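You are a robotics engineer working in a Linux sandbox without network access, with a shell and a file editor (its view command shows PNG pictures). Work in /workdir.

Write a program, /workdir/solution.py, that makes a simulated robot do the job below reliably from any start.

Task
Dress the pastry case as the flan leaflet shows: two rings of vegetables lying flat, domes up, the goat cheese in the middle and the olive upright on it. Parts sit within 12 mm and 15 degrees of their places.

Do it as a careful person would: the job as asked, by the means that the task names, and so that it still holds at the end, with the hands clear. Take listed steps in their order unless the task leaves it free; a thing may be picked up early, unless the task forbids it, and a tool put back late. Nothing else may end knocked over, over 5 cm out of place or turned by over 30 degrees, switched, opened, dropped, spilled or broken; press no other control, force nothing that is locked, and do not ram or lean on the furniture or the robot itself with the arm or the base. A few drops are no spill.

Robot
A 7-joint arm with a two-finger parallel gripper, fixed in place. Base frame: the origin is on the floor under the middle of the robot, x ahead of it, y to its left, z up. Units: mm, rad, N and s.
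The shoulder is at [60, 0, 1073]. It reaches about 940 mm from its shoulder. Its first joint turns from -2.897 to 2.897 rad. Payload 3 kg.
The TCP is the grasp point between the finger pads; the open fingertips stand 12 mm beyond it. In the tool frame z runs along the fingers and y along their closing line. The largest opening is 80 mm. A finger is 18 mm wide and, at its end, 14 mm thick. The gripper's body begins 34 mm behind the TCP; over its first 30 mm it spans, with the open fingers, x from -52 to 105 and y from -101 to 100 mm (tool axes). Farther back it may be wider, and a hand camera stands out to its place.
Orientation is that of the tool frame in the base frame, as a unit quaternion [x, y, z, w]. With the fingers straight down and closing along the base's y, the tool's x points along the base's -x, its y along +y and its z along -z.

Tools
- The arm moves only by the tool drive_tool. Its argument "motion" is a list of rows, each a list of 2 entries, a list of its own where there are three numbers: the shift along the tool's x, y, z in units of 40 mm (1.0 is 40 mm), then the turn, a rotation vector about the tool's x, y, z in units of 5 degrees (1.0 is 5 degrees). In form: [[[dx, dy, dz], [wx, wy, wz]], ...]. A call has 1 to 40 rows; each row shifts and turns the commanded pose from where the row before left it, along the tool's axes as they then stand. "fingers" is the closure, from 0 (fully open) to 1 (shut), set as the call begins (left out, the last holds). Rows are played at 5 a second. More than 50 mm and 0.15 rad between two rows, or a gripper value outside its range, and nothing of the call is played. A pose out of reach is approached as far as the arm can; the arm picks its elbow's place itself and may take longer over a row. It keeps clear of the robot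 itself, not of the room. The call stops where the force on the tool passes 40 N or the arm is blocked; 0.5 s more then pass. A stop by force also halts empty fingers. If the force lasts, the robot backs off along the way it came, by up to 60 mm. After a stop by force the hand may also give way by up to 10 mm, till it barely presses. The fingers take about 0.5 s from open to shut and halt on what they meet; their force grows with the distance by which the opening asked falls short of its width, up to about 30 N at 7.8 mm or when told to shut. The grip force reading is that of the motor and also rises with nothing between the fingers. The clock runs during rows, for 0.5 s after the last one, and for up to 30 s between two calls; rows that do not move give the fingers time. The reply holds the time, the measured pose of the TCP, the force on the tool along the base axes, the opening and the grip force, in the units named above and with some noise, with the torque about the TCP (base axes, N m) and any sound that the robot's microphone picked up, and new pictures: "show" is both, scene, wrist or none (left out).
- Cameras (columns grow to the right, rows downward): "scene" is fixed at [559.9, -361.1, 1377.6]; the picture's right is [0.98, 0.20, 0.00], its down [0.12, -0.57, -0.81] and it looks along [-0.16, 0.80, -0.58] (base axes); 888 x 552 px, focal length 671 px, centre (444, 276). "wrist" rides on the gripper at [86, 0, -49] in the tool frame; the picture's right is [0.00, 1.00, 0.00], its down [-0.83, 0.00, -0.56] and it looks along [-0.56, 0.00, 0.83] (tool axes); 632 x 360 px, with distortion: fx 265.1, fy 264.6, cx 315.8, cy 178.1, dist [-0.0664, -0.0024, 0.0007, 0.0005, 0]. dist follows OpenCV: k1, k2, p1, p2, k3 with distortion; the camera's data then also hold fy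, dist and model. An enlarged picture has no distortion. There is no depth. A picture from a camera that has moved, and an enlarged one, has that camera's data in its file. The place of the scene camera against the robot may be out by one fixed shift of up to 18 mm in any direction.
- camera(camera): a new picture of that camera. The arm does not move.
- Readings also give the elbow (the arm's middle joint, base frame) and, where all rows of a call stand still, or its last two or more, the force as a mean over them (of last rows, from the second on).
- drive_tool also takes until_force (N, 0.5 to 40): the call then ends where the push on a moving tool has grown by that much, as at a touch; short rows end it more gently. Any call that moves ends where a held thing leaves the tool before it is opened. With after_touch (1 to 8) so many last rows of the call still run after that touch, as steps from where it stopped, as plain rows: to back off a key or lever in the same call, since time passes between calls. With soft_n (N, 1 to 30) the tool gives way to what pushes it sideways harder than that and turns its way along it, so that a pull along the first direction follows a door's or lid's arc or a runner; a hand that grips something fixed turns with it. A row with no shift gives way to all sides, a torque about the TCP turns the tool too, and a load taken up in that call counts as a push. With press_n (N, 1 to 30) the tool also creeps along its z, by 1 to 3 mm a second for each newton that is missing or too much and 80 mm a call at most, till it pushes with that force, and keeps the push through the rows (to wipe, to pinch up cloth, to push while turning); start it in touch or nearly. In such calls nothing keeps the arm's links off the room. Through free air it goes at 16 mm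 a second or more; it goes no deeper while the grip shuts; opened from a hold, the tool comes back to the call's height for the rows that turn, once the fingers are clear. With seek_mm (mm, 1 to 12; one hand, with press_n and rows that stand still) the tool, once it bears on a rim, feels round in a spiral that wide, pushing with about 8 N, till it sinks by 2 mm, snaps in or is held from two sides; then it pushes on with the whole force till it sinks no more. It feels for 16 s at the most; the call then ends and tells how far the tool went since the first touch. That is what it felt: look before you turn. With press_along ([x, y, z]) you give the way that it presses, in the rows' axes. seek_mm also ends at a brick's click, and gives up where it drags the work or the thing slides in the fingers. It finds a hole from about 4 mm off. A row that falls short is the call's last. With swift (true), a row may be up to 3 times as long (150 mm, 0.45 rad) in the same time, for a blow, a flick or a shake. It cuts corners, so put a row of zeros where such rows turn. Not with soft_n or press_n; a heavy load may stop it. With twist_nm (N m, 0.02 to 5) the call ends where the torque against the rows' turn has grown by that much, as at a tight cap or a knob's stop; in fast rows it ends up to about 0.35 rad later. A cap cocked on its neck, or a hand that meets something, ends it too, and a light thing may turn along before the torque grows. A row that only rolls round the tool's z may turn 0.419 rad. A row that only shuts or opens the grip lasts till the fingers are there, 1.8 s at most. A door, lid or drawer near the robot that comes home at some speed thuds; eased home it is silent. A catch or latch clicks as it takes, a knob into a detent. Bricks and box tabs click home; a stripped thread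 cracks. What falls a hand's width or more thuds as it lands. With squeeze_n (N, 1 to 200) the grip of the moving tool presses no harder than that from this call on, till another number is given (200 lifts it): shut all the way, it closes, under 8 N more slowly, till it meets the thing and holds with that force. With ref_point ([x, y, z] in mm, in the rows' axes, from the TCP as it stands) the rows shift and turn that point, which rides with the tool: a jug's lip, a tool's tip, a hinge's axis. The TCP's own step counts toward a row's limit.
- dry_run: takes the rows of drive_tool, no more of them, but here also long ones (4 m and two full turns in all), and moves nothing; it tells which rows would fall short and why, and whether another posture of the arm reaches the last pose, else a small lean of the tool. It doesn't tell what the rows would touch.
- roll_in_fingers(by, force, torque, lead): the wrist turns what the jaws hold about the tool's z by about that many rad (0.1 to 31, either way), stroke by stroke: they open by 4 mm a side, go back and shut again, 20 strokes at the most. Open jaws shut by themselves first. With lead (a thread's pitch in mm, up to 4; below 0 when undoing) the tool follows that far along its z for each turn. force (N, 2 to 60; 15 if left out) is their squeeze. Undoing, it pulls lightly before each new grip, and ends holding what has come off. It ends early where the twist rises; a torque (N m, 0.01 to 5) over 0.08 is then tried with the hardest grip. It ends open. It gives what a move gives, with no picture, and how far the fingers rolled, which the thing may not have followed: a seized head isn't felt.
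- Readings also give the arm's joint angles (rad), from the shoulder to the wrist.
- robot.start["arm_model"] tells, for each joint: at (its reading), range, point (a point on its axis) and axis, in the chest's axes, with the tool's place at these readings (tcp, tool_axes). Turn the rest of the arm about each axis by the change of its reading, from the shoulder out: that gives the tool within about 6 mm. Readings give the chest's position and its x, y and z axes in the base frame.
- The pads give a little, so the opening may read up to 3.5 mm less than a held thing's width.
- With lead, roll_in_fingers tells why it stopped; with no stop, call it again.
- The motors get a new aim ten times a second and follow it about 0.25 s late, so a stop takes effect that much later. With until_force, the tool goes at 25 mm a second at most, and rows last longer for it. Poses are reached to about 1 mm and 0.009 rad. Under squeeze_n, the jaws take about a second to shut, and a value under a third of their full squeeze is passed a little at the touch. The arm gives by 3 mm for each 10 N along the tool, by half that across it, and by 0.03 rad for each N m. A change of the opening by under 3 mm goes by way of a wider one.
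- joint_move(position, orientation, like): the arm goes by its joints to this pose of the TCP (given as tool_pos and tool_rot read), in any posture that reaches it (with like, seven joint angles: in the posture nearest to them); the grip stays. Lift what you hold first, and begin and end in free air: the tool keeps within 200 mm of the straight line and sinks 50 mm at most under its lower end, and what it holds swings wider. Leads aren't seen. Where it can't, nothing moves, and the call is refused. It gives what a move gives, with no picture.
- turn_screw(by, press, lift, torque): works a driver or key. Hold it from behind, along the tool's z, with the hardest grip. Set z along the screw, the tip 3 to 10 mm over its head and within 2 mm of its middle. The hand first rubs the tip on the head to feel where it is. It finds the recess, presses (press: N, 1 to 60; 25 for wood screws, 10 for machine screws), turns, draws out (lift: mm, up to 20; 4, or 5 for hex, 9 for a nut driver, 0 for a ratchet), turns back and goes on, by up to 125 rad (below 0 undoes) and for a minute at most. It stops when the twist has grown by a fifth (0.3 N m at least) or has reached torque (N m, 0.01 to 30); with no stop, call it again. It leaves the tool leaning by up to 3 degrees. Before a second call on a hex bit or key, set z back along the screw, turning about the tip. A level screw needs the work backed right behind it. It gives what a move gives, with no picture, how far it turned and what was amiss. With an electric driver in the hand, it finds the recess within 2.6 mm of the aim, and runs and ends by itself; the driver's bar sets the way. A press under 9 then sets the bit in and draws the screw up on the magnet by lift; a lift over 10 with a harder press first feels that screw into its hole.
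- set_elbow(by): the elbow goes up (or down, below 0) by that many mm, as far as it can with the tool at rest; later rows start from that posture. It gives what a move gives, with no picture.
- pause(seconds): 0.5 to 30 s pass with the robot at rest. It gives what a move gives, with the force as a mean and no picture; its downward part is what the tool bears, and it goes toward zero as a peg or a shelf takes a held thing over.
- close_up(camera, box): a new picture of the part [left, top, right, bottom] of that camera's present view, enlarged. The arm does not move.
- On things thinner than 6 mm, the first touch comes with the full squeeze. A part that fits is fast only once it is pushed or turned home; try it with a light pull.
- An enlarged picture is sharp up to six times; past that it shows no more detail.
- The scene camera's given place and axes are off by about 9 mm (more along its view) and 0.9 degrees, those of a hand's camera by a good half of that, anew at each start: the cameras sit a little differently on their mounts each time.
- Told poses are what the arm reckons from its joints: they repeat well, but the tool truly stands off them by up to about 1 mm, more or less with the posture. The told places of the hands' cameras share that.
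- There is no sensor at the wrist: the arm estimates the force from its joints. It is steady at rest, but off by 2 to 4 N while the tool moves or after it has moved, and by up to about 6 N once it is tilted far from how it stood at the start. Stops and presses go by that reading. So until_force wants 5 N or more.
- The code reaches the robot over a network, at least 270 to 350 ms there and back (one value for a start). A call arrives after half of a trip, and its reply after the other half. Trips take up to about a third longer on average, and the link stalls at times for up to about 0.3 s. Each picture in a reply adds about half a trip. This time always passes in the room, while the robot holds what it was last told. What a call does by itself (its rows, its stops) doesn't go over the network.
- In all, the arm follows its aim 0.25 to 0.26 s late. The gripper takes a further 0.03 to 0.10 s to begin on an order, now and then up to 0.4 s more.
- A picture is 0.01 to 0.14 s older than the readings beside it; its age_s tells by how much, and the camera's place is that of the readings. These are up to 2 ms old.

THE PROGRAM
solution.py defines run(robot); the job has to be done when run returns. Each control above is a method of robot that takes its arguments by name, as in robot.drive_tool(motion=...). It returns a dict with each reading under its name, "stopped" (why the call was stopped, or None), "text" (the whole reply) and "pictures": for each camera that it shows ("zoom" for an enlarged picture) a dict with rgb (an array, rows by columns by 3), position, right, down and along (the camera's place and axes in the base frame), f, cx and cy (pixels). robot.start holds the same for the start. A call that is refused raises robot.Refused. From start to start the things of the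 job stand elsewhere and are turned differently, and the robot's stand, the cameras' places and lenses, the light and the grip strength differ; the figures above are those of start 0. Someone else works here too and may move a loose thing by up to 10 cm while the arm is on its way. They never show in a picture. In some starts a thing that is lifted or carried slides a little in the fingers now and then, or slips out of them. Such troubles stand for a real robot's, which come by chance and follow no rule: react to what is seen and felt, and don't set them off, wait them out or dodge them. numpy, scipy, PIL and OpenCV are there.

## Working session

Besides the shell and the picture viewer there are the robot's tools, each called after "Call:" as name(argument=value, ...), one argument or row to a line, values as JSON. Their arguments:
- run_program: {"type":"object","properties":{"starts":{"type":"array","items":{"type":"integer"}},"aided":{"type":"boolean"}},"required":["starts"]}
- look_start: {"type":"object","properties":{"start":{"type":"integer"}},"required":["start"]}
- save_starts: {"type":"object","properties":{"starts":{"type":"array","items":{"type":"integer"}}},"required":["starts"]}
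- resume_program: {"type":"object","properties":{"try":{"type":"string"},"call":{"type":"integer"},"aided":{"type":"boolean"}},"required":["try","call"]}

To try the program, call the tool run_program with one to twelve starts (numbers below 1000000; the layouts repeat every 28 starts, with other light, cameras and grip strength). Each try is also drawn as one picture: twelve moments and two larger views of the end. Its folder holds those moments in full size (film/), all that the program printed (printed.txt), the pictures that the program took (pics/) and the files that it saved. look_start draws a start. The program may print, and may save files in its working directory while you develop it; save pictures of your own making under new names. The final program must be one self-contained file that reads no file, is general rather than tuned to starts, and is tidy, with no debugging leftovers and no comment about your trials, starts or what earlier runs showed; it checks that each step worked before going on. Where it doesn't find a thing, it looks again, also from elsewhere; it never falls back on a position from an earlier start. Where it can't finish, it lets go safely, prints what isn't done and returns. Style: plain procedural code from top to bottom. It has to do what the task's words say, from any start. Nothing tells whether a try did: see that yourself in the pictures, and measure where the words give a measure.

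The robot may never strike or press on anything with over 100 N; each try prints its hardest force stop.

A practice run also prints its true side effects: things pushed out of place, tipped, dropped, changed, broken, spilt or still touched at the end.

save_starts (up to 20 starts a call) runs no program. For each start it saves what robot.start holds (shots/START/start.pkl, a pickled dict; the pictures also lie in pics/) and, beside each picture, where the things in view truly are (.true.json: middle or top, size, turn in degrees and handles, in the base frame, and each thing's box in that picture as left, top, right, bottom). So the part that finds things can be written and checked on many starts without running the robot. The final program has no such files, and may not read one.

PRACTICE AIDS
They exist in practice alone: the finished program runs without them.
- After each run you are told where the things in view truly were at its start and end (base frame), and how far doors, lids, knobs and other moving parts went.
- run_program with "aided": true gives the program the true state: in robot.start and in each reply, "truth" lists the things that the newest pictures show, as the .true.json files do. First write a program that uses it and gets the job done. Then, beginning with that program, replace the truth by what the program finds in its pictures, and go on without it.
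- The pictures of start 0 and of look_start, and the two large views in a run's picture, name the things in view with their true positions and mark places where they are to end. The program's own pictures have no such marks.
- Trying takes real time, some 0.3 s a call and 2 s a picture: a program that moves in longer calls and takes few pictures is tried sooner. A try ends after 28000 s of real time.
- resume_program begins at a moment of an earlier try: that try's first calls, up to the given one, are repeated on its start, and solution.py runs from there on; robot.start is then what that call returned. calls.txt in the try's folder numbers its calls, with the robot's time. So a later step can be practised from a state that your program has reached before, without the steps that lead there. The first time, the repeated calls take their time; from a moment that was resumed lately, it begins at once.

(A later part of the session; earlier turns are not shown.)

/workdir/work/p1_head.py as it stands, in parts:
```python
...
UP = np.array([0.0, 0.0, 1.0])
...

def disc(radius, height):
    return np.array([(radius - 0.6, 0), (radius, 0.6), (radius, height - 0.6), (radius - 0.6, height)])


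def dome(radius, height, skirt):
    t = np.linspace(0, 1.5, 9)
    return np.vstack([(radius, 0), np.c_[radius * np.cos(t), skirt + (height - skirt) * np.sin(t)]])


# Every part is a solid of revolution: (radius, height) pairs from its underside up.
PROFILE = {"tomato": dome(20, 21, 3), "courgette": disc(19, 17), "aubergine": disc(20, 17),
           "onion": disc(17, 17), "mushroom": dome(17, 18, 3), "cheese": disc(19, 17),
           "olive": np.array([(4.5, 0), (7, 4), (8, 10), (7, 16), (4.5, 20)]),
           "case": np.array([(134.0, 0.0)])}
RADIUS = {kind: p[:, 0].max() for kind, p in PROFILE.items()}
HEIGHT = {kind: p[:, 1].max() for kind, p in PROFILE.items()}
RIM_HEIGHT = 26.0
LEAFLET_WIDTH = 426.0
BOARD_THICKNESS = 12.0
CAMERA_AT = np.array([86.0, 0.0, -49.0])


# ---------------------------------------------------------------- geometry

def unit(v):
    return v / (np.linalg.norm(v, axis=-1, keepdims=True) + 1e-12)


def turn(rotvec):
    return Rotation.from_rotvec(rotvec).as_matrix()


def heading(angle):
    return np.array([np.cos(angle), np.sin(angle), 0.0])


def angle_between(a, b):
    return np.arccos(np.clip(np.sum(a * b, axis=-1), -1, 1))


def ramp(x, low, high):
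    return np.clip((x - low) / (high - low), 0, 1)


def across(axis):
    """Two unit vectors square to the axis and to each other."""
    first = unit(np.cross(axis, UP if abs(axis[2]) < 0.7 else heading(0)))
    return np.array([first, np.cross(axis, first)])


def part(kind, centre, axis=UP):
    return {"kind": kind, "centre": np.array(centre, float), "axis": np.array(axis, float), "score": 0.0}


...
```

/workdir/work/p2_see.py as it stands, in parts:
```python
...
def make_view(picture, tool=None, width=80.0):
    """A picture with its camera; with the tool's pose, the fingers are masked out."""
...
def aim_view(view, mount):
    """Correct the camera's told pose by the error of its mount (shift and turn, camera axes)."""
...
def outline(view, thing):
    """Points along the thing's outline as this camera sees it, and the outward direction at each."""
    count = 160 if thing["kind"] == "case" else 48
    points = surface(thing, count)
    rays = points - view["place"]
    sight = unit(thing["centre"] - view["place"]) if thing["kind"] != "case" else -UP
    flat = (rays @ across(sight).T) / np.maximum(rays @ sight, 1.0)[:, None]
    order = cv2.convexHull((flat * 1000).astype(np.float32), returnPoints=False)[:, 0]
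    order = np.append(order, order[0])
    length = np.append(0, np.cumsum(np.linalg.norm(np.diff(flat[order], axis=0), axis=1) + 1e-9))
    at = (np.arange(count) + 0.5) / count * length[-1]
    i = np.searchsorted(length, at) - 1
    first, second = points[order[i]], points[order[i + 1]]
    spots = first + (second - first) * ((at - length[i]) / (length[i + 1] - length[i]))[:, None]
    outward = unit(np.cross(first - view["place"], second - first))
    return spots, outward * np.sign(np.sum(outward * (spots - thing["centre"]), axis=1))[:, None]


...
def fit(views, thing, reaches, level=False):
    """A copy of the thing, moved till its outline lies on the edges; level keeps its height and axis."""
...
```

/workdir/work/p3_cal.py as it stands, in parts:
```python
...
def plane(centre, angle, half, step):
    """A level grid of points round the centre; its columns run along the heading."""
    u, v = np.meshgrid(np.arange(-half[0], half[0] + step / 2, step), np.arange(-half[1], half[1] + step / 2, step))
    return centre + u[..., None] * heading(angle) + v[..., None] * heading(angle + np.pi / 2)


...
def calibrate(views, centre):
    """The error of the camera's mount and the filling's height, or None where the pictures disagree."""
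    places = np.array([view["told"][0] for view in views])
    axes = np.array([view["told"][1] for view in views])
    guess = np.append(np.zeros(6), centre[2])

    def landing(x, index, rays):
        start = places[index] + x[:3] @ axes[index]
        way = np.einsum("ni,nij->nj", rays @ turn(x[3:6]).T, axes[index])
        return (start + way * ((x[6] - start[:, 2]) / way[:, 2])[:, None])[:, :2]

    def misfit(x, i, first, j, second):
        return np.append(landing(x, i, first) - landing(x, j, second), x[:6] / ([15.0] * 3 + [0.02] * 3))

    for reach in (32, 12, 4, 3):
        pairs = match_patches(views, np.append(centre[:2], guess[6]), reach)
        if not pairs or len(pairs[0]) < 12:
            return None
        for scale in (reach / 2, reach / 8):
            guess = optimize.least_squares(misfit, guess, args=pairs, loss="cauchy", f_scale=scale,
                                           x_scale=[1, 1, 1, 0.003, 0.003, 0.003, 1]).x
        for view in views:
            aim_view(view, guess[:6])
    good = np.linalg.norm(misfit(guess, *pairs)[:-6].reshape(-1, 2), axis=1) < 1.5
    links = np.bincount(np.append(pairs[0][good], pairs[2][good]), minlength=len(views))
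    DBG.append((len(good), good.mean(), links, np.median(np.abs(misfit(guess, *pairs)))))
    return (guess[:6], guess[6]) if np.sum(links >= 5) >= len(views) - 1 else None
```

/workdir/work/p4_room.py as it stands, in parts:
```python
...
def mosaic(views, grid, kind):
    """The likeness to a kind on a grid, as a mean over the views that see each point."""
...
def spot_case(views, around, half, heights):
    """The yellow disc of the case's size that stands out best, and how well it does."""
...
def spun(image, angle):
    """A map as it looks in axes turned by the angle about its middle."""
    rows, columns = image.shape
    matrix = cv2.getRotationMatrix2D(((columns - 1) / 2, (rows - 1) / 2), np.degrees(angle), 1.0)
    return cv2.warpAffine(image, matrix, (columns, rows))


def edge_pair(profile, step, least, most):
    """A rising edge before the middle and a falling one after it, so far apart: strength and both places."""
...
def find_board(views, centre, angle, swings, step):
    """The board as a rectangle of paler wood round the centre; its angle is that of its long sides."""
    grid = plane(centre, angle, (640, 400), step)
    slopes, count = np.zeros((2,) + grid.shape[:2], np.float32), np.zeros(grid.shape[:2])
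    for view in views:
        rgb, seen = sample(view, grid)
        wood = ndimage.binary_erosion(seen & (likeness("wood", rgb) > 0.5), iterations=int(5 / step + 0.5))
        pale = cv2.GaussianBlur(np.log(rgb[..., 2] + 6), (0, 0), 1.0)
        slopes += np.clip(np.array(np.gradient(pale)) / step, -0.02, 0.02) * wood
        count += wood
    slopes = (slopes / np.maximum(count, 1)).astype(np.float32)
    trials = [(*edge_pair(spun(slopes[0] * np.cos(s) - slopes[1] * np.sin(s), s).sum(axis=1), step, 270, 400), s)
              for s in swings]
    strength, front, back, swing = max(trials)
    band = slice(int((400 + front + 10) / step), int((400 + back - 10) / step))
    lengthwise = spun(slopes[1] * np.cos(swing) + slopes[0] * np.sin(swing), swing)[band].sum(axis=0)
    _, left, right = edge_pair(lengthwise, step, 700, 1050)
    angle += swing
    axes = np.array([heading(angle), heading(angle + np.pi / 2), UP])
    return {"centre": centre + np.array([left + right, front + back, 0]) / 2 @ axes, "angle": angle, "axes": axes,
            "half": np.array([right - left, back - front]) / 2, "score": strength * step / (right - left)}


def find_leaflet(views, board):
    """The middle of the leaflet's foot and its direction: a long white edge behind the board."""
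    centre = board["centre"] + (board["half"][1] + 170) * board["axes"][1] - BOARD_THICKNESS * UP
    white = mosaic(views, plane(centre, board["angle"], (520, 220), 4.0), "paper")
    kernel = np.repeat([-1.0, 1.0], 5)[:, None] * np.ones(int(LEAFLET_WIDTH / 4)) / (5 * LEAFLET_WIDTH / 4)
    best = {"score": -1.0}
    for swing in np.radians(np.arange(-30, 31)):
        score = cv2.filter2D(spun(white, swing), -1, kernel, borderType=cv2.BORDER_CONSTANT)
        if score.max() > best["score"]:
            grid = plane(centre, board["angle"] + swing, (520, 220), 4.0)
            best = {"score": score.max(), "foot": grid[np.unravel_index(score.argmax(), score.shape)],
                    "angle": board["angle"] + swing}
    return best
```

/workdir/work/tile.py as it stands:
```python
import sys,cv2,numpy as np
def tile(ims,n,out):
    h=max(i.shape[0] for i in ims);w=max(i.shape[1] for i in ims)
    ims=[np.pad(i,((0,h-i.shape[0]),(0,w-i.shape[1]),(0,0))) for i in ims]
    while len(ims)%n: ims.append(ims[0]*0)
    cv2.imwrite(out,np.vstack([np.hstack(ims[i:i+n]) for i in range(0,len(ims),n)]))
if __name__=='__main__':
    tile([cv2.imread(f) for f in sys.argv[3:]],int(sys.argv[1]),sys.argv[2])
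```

View /workdir/work/t.png

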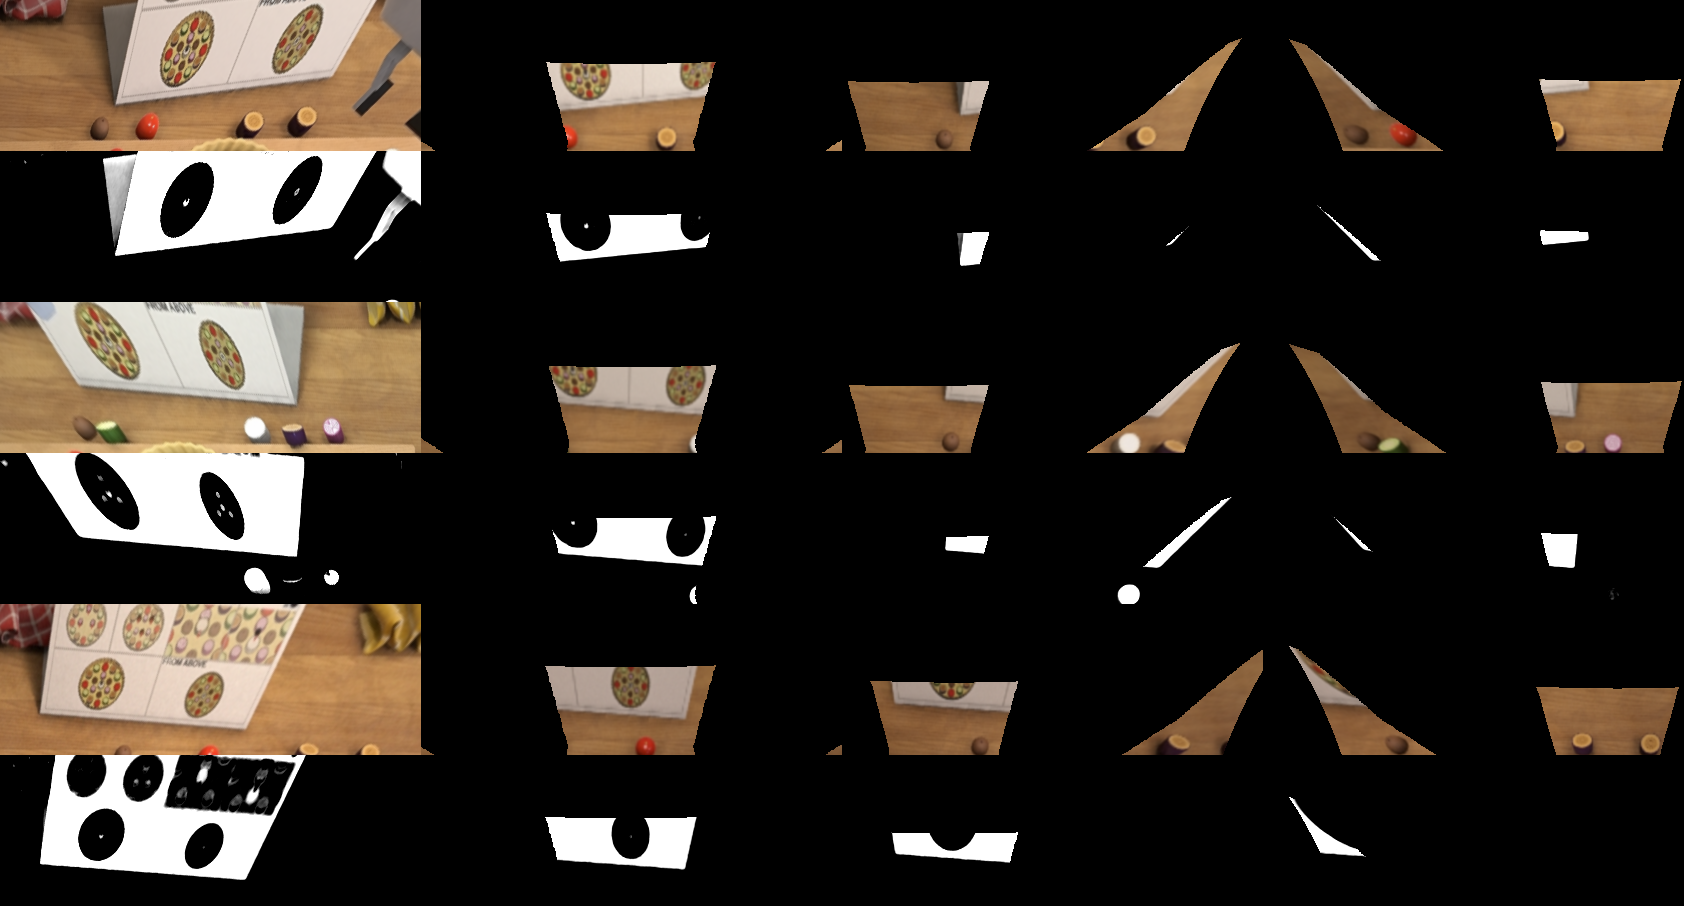

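```bash
cd /workdir/work; python - <<'E'
s=open('p4_room.py').read()
a=s.index('def find_leaflet')
s=s[:a]+'''def find_leaflet(views, board):
    """The middle of the leaflet's foot and its direction: a long edge from wood to paper behind the board."""
    centre = board["centre"] + (board["half"][1] + 170) * board["axes"][1] - BOARD_THICKNESS * UP
    maps = [mosaic(views, plane(centre, board["angle"], (520, 220), 4.0), kind) for kind in ("wood", "paper")]
    strip = np.repeat([1.0, 0.0], 5)[:, None] * np.ones(int(LEAFLET_WIDTH / 4))
    best = {"score": -1.0}
    for swing in np.radians(np.arange(-35, 36)):
        wood, paper = (cv2.filter2D(spun(image, swing), -1, kernel / strip.sum(), borderType=cv2.BORDER_CONSTANT)
                       for image, kernel in zip(maps, (strip, 1 - strip)))
        score = wood * paper
        if score.max() > best["score"]:
            grid = plane(centre, board["angle"] + swing, (520, 220), 4.0)
            best = {"score": score.max(), "foot": grid[np.unravel_index(score.argmax(), score.shape)],
                    "angle": board["angle"] + swing}
    return best
'''
s=s.replace('edge_pair(lengthwise, step, 700, 1050)','edge_pair(lengthwise, step, 780, 930)')
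open('p4_room.py','w').write(s)
s=open('p1_head.py').read()
a=s.index('def disc'); b=s.index('# ---------------------------------------------------------------- geometry')
s=s[:a]+'''def disc(radius, height):
    return np.array([(radius - 0.9, 0), (radius, 0.9), (radius, height - 0.9), (radius - 0.9, height)])


def dome(radius, height, skirt):
    t = np.linspace(0, 1.5, 9)
    return np.vstack([(radius, 0), np.c_[radius * np.cos(t), skirt + (height - skirt) * np.sin(t)]])


# Every part is a solid of revolution: (radius, height) pairs from its underside up. The case is its rim.
PROFILE = {"tomato": dome(20, 21, 4), "courgette": disc(19, 17), "aubergine": disc(20, 17),
           "onion": disc(17, 17), "mushroom": dome(17, 18, 3), "cheese": disc(19, 17),
           "olive": np.array([(5.3, 0), (8.8, 5.5), (8.8, 15.5), (5.3, 21)]),
           "case": np.array([(134.0, 0.0)])}
RADIUS = {kind: p[:, 0].max() for kind, p in PROFILE.items()}
HEIGHT = {kind: p[:, 1].max() for kind, p in PROFILE.items()}
CASE_WALL = np.array([(118.0, -26.0), (137.0, -26.0), (137.0, 0.0), (127.5, 0.0)])
RIM_OVER_FILLING = 17.0
FILLING_OVER_BOARD = 9.0
BOARD_THICKNESS = 12.0
LEAFLET_WIDTH = 426.0
LEAFLET_LEAN = np.radians(30)

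# ---------------------------------------------------------------- the robot

SHOULDER = np.array([60.0, 0.0, 1073.0])
CAMERA_AT = np.array([86.0, 0.2, -49.2])
CAMERA_AXES = np.array([[0, 1, 0], [-0.8269, 0, -0.5623], [-0.5623, 0, 0.8269]])
FINGERTIP = 12.0
STILL = [[0, 0, 0], [0, 0, 0]]


'''+s[b:]
s=s.replace('''def heading(angle):
    return np.array([np.cos(angle), np.sin(angle), 0.0])
''','''def heading(angle):
    return np.stack([np.cos(angle), np.sin(angle), np.zeros_like(angle)], -1)


def bearing(v):
    return np.arctan2(v[..., 1], v[..., 0])


def wrap(angle):
    return (angle + np.pi) % (2 * np.pi) - np.pi


def length(v):
    return np.linalg.norm(v, axis=-1)


def combinations(*choices):
    """Every combination of the choices, as one flat array for each."""
    return [column.ravel() for column in np.meshgrid(*choices, indexing="ij")]
''')
open('p1_head.py','w').write(s)
s=open('p2_see.py').read()
s=s.replace('length = np.append','run = np.append').replace('* length[-1]','* run[-1]').replace('searchsorted(length, at)','searchsorted(run, at)').replace('((at - length[i]) / (length[i + 1] - length[i]))','((at - run[i]) / (run[i + 1] - run[i]))')
open('p2_see.py','w').write(s)
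s=open('p3_cal.py').read()
s=s.replace("    DBG.append((len(good), good.mean(), links, np.median(np.abs(misfit(guess, *pairs)))))\n","")
open('p3_cal.py','w').write(s)
E
cat > p6_arm.py <<'E'


# ---------------------------------------------------------------- the hand and its room to move

def hand(yaw, pitch=0.0):
    """Tool axes as columns: the camera looks out along yaw, and pitch swings it upward."""
    yaw, pitch = np.broadcast_arrays(yaw, pitch)
    return Rotation.from_euler("ZY", np.stack([yaw, pitch + np.pi], -1)).as_matrix()


def lean_and_yaw(tcp, frame):
    """The hand's lean from straight down, its yaw, and the last joint's turn from the middle of its range."""
    lean = unit(np.cross(-UP, frame[..., 2])) * angle_between(-UP, frame[..., 2])[..., None]
    middle = bearing(tcp - SHOULDER) + np.pi / 4
    twist = wrap(bearing(Rotation.from_rotvec(-lean).apply(-frame[..., 0])) - middle)
    return lean, middle + twist, twist


def wrist(tcp, frame):
    """The centres of the arm's last two joints."""
    last = tcp - 207 * frame[..., 2]
    return last, last + 88 * unit(np.cross(frame[..., 2], np.cross(SHOULDER - last, frame[..., 2])))


def strain(tcp, frame):
    """0 for an easy pose, rising to 1 at the limit of the arm's reach or of its last joint."""
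    stretch = ramp(length(wrist(tcp, frame)[1] - SHOULDER), 680, 712)
    return np.maximum(stretch, ramp(abs(lean_and_yaw(tcp, frame)[2]), 2.1, 2.55))


def hand_points(tcp, frame, width):
    """Points on the hand for each of several poses, and the room that each point needs."""
    tips = [(x, y, z) for z, xs in ((12, (-5.5, 0, 5.5)), (10.5, (-8, 8)), (7, (-9, -4, 4, 9)), (1, (-9, 0, 9)))
            for x in xs for y in (0, 5, 10, 15)]
    shanks = [(x, y, z) for z, ys in ((-6, (0, 15)), (-15, (8, 21)), (-24, (14, 26))) for x in (-9, 9) for y in ys]
    fingers = np.array(tips + shanks, float)
    body = [(x, y, -37) for x in (-20, 20) for y in np.linspace(-101, 101, 11)]
    body += [(x, y, z) for x, z in ((-27, -100), (27, -100)) for y in (-101, 101)]
    body += [(x, y, z) for x, z in ((-54, -46), (-54, -85), (98, -49), (113, -71), (76, -64)) for y in (-14, 0, 14)]
    spread = np.broadcast_to(width, len(tcp))[:, None, None] / 2 * np.array([0, 1, 0])
    local = np.concatenate([fingers + spread, (fingers + spread) * [1, -1, 1], body + 0 * spread], axis=1)
    joints = np.stack([tcp - 125 * frame[..., 2], *wrist(tcp, frame)], axis=1)
    points = np.concatenate([tcp[:, None] + local @ frame.transpose(0, 2, 1), joints], axis=1)
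    return points, np.concatenate([np.zeros(2 * len(fingers)), np.full(len(body), 2.0), [48, 62, 66]])


def solid_distance(points, centre, axis, section):
    """Distance from a solid of revolution with this convex, anticlockwise section; below 0 inside."""
    along = (points - centre) @ axis
    radial = np.sqrt(np.maximum(np.sum((points - centre) ** 2, axis=-1) - along ** 2, 0))
    normals = unit(np.roll(section, -1, axis=0) - section)[:, ::-1] * [1, -1]
    return np.max(np.stack([radial, along], -1) @ normals.T - np.sum(normals * section, axis=1), axis=-1)


def thing_distance(points, thing):
    profile = PROFILE[thing["kind"]] - [0, HEIGHT[thing["kind"]] / 2]
    section = np.vstack([(-9, profile[0, 1]), profile, (-9, profile[-1, 1])])
    return solid_distance(points, thing["centre"], thing["axis"], section)


def ground(job, points, slack=0.0):
    """The height of the table, the board or the filling under each point; slack widens the board."""
    board, case = job["board"], job["case"]["centre"]
    on_board = np.all(abs((points - board["centre"]) @ board["axes"][:2].T) < board["half"] + slack, axis=-1)
    return np.where(length((points - case)[..., :2]) < CASE_WALL[-1, 0], case[2] - RIM_OVER_FILLING,
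                    board["centre"][2] - BOARD_THICKNESS * ~on_board)


def upright_distance(job, points):
    """Distance from the leaflet and from whatever may stand beyond the table's ends."""
    board, leaflet = job["board"], job["leaflet"]
    distance = board["half"][0] + 200 - abs((points - board["centre"]) @ board["axes"][0])
    offset = points - leaflet["foot"]
    face = UP * np.sin(LEAFLET_LEAN) - heading(leaflet["angle"] + np.pi / 2) * np.cos(LEAFLET_LEAN)
    beside = abs(offset @ heading(leaflet["angle"])) - LEAFLET_WIDTH / 2 - 20
    return np.minimum(distance, np.max([offset @ face, beside, offset[..., 2] - 275], axis=0) - 12)


def clearance(job, points, needs, things, most):
    """For each set of points, the least height over the ground and the least gap to anything else, up to most."""
    needs = np.broadcast_to(needs, points.shape[:2])
    over = points[..., 2] - ground(job, points, 4.0) - needs
    gap = np.minimum(upright_distance(job, points) - needs, most)
    low = over < most + 45
    spots = points[low]
    if len(spots):
        nearest = solid_distance(spots, job["case"]["centre"], UP, CASE_WALL)
        for thing in things:
            close = np.all(abs(spots[:, :2] - thing["centre"][:2]) < 25 + most + needs[low, None], axis=1)
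            nearest[close] = np.minimum(nearest[close], thing_distance(spots[close], thing))
        gap[low] = np.minimum(gap[low], nearest - needs[low])
    return over.min(axis=1), gap.min(axis=1)


# ---------------------------------------------------------------- moving

def pose(job):
    return np.array(job["reading"]["tool_pos"], float), Rotation.from_quat(job["reading"]["tool_rot"]).as_matrix()


def path(poses, step):
    """Poses in small steps through the given ones, never turning the last joint across its stop."""
    places, frames = [poses[0][0]], [poses[0][1]]
    for start, end in zip(poses, poses[1:]):
        (lean, yaw, _), (next_lean, next_yaw, _) = lean_and_yaw(*start), lean_and_yaw(*end)
        rows = max(length(end[0] - start[0]) / step, np.hypot(length(next_lean - lean), next_yaw - yaw) / 0.125)
        for t in np.linspace(0, 1, int(np.ceil(rows + 1e-6)) + 1)[1:]:
            places.append(start[0] + t * (end[0] - start[0]))
            frames.append(turn(lean + t * (next_lean - lean)) @ hand(yaw + t * (next_yaw - yaw)))
    return np.array(places), np.array(frames)


def drive(job, poses, step=45.0, **options):
    """Move through the poses; tell whether the hand arrived."""
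    places, frames = path([pose(job)] + poses, step)
    shifts = np.einsum("nij,ni->nj", frames[:-1], np.diff(places, axis=0)) / 40
    turns = Rotation.from_matrix(frames[:-1].transpose(0, 2, 1) @ frames[1:]).as_rotvec(degrees=True) / 5
    rows = np.stack([shifts, turns], axis=1).tolist() + [STILL]
    for first in range(0, len(rows), 40):
        job["reading"] = job["robot"].drive_tool(motion=rows[first:first + 40], **options)
        if job["reading"]["stopped"]:
            break
    tcp, frame = pose(job)
    return length(tcp - places[-1]) < 3.0 and Rotation.from_matrix(frame.T @ frames[-1]).magnitude() < 0.04


def set_fingers(job, width, **options):
    job["reading"] = job["robot"].drive_tool(motion=[STILL] * 2, fingers=float(np.clip(1 - width / 80, 0, 1)), **options)


def travel(job, tcp, frame, level=None):
    """Rise to a level above the things, cross over by a way that clears the leaflet, and sink to the pose."""
    start, now = pose(job)
    if level is None:
        level = job["board"]["centre"][2] + 75
    ends = [(np.append(place[:2], max(place[2], level)), axes) for place, axes in ((start, now), (tcp, frame))]
    routes = []
    for back, up in ((0, 0), (0, 30), (50, 0), (100, 20), (160, 60), (220, 150)):
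        detour = [(place - back * heading(bearing(place)) + up * UP, axes) for place, axes in ends]
        route = [ends[0], *(detour if back or up else ()), ends[1]]
        places, frames = path(route, 20.0)
        points, needs = hand_points(places, frames, job["reading"]["width"])
        room = np.min(clearance(job, points, needs, job["things"], 8.0)) if "leaflet" in job else 8.0
        overreach = np.any(strain(places, frames)[1:-1] >= 1)
        routes.append((min(room, 6.0) - 3 * overreach - (back + up) / 200, route))
    route = max(routes, key=lambda entry: entry[0])[1] + [(tcp, frame)]
    return drive(job, [stop for stop, before in zip(route, [(start, now)] + route)
                       if length(stop[0] - before[0]) > 0.5 or stop[1] is not before[1]] or route[-1:])


def snap(job):
    """A view from the hand camera."""
    picture = job["robot"].camera(camera="wrist")["pictures"]["wrist"]
    frame = Rotation.from_matrix(np.array([picture["right"], picture["down"], picture["along"]]).T @ CAMERA_AXES).as_matrix()
    view = make_view(picture, (picture["position"] - frame @ CAMERA_AT, frame), job["reading"]["width"])
    aim_view(view, job["mount"])
    return view


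def look(job, spot, height, yaw, slant=0.0, pitch=0.0):
    """View a spot from this height, as nearly as the arm can with this yaw, pitch and slant of the sight line."""
    yaws, pitches, aims = combinations(yaw + np.arange(-12, 12) * np.pi / 12, pitch + np.arange(-4, 5) * 0.15,
                                       np.arange(0.2, 0.7, 0.075))
    frames = hand(yaws, pitches)
    sight = heading(yaws) * np.sin(aims - pitches)[:, None] - UP * np.cos(aims - pitches)[:, None]
    places = spot + sight * height / sight[:, 2:] - frames @ CAMERA_AT
    cost = (0.5 * abs(wrap(yaws - yaw)) + abs(pitches - pitch) + 1.5 * abs(aims - pitches - slant)
            + 0.5 * strain(places, frames) + 9 * (strain(places, frames) > 0.8))
    if "leaflet" in job:
        room = np.min(clearance(job, *hand_points(places, frames, 80.0), job["things"], 20.0), axis=0)
        cost += (20.0 - room) / 4
    best = cost.argmin()
    travel(job, places[best], frames[best])
    return snap(job)
E
cat > p8_main.py <<'E'


# ---------------------------------------------------------------- getting to know the table

def locate_case(job):
    """Find the case roughly with the scene camera, or else by sweeping the hand camera round."""
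    heights = np.arange(600, 920, 20)
    score, centre = spot_case([make_view(job["robot"].start["pictures"]["scene"])], np.zeros(3), 1100, heights)
    tcp, frame = pose(job)
    level = max(tcp[2], SHOULDER[2] + 30)
    drive(job, [(np.append(tcp[:2], level), frame)], fingers=0.0)
    views = []
    for angle in bearing(tcp) + np.array([0.0, 0.6, -0.6, 1.2, -1.2]):
        if score > 0.8:
            break
        drive(job, [(heading(angle) * 480 + level * UP, hand(angle, 0.2))])
        views = [snap(job), make_view(job["robot"].camera(camera="scene")["pictures"]["scene"])]
        score, centre = max([(score, centre)] + [spot_case([view], np.zeros(3), 1100, heights) for view in views],
                            key=lambda found: found[0])
    return centre if score > 0.5 else None


def overview(job, centre):
    """Views from high above the table that settle the case, the board and the leaflet."""
    out = bearing(centre)
    views = []
    for along, back, yaw, pitch in ((0, 0, 0.0, 0.3), (-170, 60, 0.15, 0.0), (0, 200, 0.0, -0.1), (170, 60, -0.15, 0.0)):
        frame = hand(out + yaw, pitch)
        tcp = centre + (back - 80) * heading(out) + along * heading(out - np.pi / 2) + 330 * UP
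        while strain(tcp, frame) > 0.5:
            tcp -= 10 * heading(bearing(tcp))
        drive(job, [(tcp, frame)])
        views.append(snap(job))
    return views


def map_table(job, views, filling):
    job["case"] = fit(views, part("case", filling + RIM_OVER_FILLING * UP), [25, 12, 6, 4], level=True)
    centre = job["case"]["centre"] - (RIM_OVER_FILLING + FILLING_OVER_BOARD) * UP
    board = find_board(views, centre, bearing(centre) - np.pi / 2, np.radians(np.arange(-45, 46)), 4.0)
    job["board"] = find_board(views, board["centre"], board["angle"], np.radians(np.arange(-1.5, 1.6, 0.25)), 1.5)
    job["leaflet"] = find_leaflet(views, job["board"])
E
cat > x_stage1.py <<'E'

import pickle
def run(robot):
    job={"robot":robot,"reading":robot.start,"mount":np.zeros(6),"things":[]}
    LOG=[]; out=open('out.txt','w')
    cam=robot.camera
    class R:
        start=robot.start
        def __getattr__(s,k): return getattr(robot,k)
        def camera(s,**k):
            r=cam(**k); LOG.append((TAG[0],r['pictures'][k['camera']],job['reading']['width'],r.get('truth'))); return r
        def drive_tool(s,**k):
            r=robot.drive_tool(**k)
            if r['stopped']: print('STOP',TAG,r['stopped'],file=out)
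            return r
    TAG=['find']; job['robot']=R()
    c=locate_case(job); TAG[0]='over'
    views=overview(job,c)
    sc,c=spot_case(views,c,250,c[2]+np.arange(-90,60,8))
    map_table(job,views,c-20*UP)
    print(sc,c,job['case'],job['board'],job['leaflet'],file=out)
    TAG[0]='cal'; a=job['board']['angle']+np.pi/2; C=job['case']['centre']-17*UP
    cal=[look(job,C,h,a+y,off-p,p) for y,p,h,off in ((0,0.3,300,0.3),(-1.4,0,140,0.5),(-0.5,0.45,170,0.25),(0.4,-0.2,230,0.45),(1.6,0,140,0.5))]
    res=calibrate(cal,C); print(res,file=out)
    job['mount']=res[0]; C[2]=res[1]
    for v in views: aim_view(v,res[0])
    map_table(job,views+cal,C)
    print(job['case'],job['board'],job['leaflet'],file=out)
    TAG[0]='survey'; B=job['board']
    for u,v,y,sl in ((-330,-80,1.2,.3),(-330,110,0.4,.35),(-110,150,0.0,.35),(110,150,0,.35),(350,110,-0.4,.35),(350,-80,-1.2,.3),(180,-110,0.0,.1),(-180,-110,0.0,.1)):
        look(job,B['centre']+np.array([u,v,0])@B['axes'],260,a+y,sl,0.1)
    tcp,fr=pose(job); print(job['reading']['clock'],file=out)
    pickle.dump(dict(log=LOG,job={k:v for k,v in job.items() if k not in('robot','reading')},start=robot.start),open('log.pkl','wb'))
E
cat p[0-9]_*.py x_stage1.py > ../solution.py; python -c "import sys; sys.path.insert(0,'..'); import solution"
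```

```text
(no output)
```

Call:
run_program(
  starts=[6],
  aided=true,
)

```text
start 6: the program ran to its end; ended at 60 s after 35 calls; force stops 0; side effects: none; picture: runs/008_start6/film.png
truly, at the start (base frame, mm): pastry case middle [509.0, 453.0, 775.0], turned -45.0 degrees; tomato half middle [232.0, 483.0, 769.0], turned -129.0 degrees; courgette round middle [224.0, 574.0, 770.0], turned 93.0 degrees; aubergine round middle [617.0, 280.0, 770.0], turned -114.0 degrees; tomato half middle [355.0, 552.0, 772.0], turned 163.0 degrees; courgette round middle [511.0, 732.0, 758.0], turned 118.0 degrees; aubergine round middle [433.0, 277.0, 766.0], turned -160.0 degrees; tomato half middle [410.0, 618.0, 772.0], turned -165.0 degrees; courgette round middle [335.0, 685.0, 770.0], turned -22.0 degrees; aubergine round middle [738.0, 496.0, 758.0], turned 2.0 degrees; tomato half middle [449.0, 676.0, 772.0], turned -38.0 degrees; courgette round middle [384.0, 727.0, 770.0], turned 136.0 degrees; aubergine round middle [669.0, 551.0, 765.0], turned 125.0 degrees; onion round middle [816.0, 398.0, 765.0], turned 134.0 degrees; mushroom cap middle [174.0, 630.0, 771.0], turned -117.0 degrees; onion round middle [734.0, 81.0, 770.0], turned -48.0 degrees
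truly, at the end (base frame, mm): pastry case middle [509.0, 453.0, 775.0], turned -45.0 degrees; tomato half middle [232.0, 483.0, 769.0], turned -129.0 degrees; courgette round middle [224.0, 574.0, 770.0], turned 93.0 degrees; aubergine round middle [617.0, 280.0, 770.0], turned -114.0 degrees; tomato half middle [355.0, 552.0, 772.0], turned 163.0 degrees; courgette round middle [511.0, 732.0, 758.0], turned 118.0 degrees; aubergine round middle [433.0, 277.0, 766.0], turned -160.0 degrees; tomato half middle [410.0, 618.0, 772.0], turned -165.0 degrees; courgette round middle [335.0, 685.0, 770.0], turned -22.0 degrees; aubergine round middle [738.0, 496.0, 758.0], turned 2.0 degrees; tomato half middle [449.0, 676.0, 772.0], turned -38.0 degrees; courgette round middle [384.0, 727.0, 770.0], turned 136.0 degrees; aubergine round middle [669.0, 551.0, 765.0], turned 125.0 degrees; onion round middle [816.0, 398.0, 765.0], turned 134.0 degrees; mushroom cap middle [174.0, 630.0, 771.0], turned -117.0 degrees; onion round middle [734.0, 81.0, 770.0], turned -48.0 degrees
```

```bash
cd /workdir/work; cat ../runs/008_start6/out.txt; cat ../runs/008_start6/printed.txt; ls ../runs/008_start6/pics | head -50; python tile.py 4 t2.png $(ls ../runs/008_start6/pics/*wrist.png | tail -17); python -c "
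import cv2; im=cv2.imread('t2.png'); cv2.imwrite('t.png',cv2.resize(im,None,fx=.75,fy=.75,interpolation=cv2.INTER_AREA))"
```

```text
0.67432666 [505. 455. 790.] {'kind': 'case', 'centre': array([507.10776191, 455.24964394, 786.99999999]), 'axis': array([-4.72773160e-10, -5.18084987e-10,  1.00000000e+00]), 'score': np.float64(0.7273927541661886), 'seen': 4} {'centre': array([506.57359982, 455.77611414, 760.99999999]), 'angle': np.float64(-0.7781461197978233), 'axes': array([[ 0.71221611, -0.70196026,  0.        ],
       [ 0.70196026,  0.71221611,  0.        ],
       [ 0.        ,  0.        ,  1.        ]]), 'half': array([429.  , 162.75]), 'score': np.float64(0.03535537799823023)} {'score': np.float32(0.9434232), 'foot': array([653.52533895, 712.3623541 , 748.99999999]), 'angle': np.float64(-0.8479592898775965)}
(array([-3.16801782e+00, -1.32701927e-01,  3.01564390e-01, -5.01670113e-04,
       -1.90549804e-03,  9.19878573e-03]), np.float64(770.2253662722873))
{'kind': 'case', 'centre': array([509.09542801, 452.80016159, 787.22536627]), 'axis': array([-1.77377091e-09, -4.13524192e-11,  1.00000000e+00]), 'score': np.float64(0.7532011166745715), 'seen': 9} {'centre': array([508.56785982, 454.39206982, 761.22536627]), 'angle': np.float64(-0.7871336190550426), 'axes': array([[ 0.70587856, -0.70833287,  0.        ],
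       [ 0.70833287,  0.70587856,  0.        ],
       [ 0.        ,  0.        ,  1.        ]]), 'half': array([428.25, 163.5 ]), 'score': np.float64(0.03516686344894431)} {'score': np.float32(0.93951416), 'foot': array([658.35095121, 710.17664502, 749.22536627]), 'angle': np.float64(-0.8569467891348158)}
59.8
000_scene.json
000_scene.png
000_wrist.json
000_wrist.png
003_wrist.json
003_wrist.png
006_wrist.json
006_wrist.png
008_wrist.json
008_wrist.png
011_wrist.json
011_wrist.png
013_wrist.json
013_wrist.png
016_wrist.json
016_wrist.png
018_wrist.json
018_wrist.png
021_wrist.json
021_wrist.png
023_wrist.json
023_wrist.png
026_wrist.json
026_wrist.png
028_wrist.json
028_wrist.png
031_wrist.json
031_wrist.png
033_wrist.json
033_wrist.png
036_wrist.json
036_wrist.png
038_wrist.json
038_wrist.png
041_wrist.json
041_wrist.png
043_wrist.json
043_wrist.png
```

View /workdir/work/t.png

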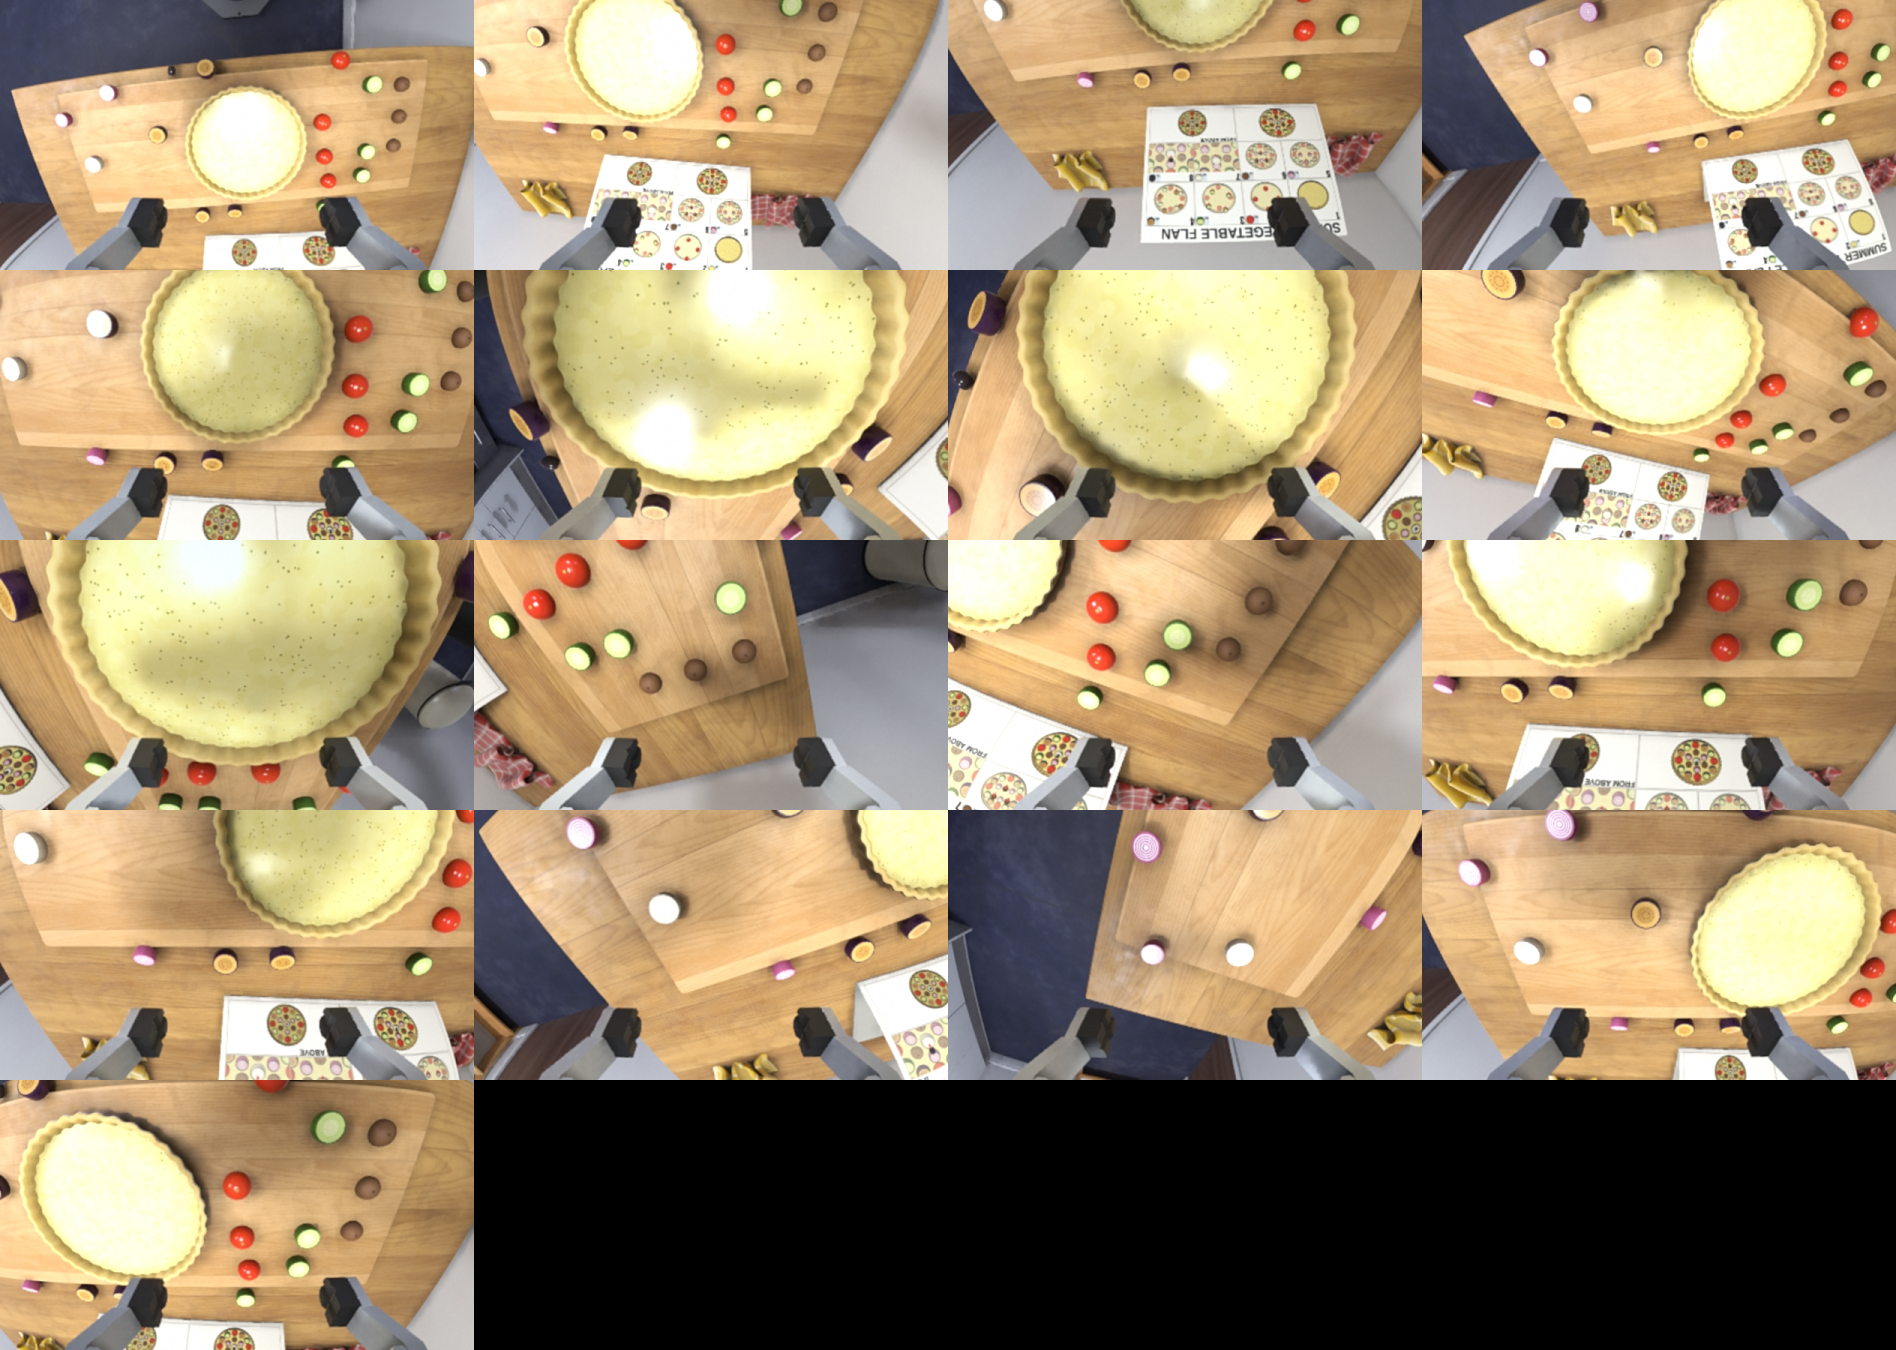

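```bash
cd /workdir/work; python - <<'E'
s=open('p8_main.py').read()
s=s.replace("((0, 0, 0.0, 0.3), (-170, 60, 0.15, 0.0), (0, 200, 0.0, -0.1), (170, 60, -0.15, 0.0))","((0, 0, 0.0, 0.3), (-170, 0, 0.15, 0.25), (0, 120, 0.0, 0.0), (170, 0, -0.15, 0.25))")
open('p8_main.py','w').write(s)
s=open('x_stage1.py').read()
s=s.replace("((-330,-80,1.2,.3),(-330,110,0.4,.35),(-110,150,0.0,.35),(110,150,0,.35),(350,110,-0.4,.35),(350,-80,-1.2,.3),(180,-110,0.0,.1),(-180,-110,0.0,.1))","((-350,-100,1.4,.3),(-330,110,0.4,.35),(-110,170,0.0,.3),(110,170,0,.3),(350,110,-0.4,.35),(370,-100,-1.2,.3),(220,-170,0.0,.25),(0,-170,0,.25),(-220,-170,0.0,.25))")
open('x_stage1.py','w').write(s)
E
cat p[0-9]_*.py x_stage1.py > ../solution.py
```

```text
(no output)
```

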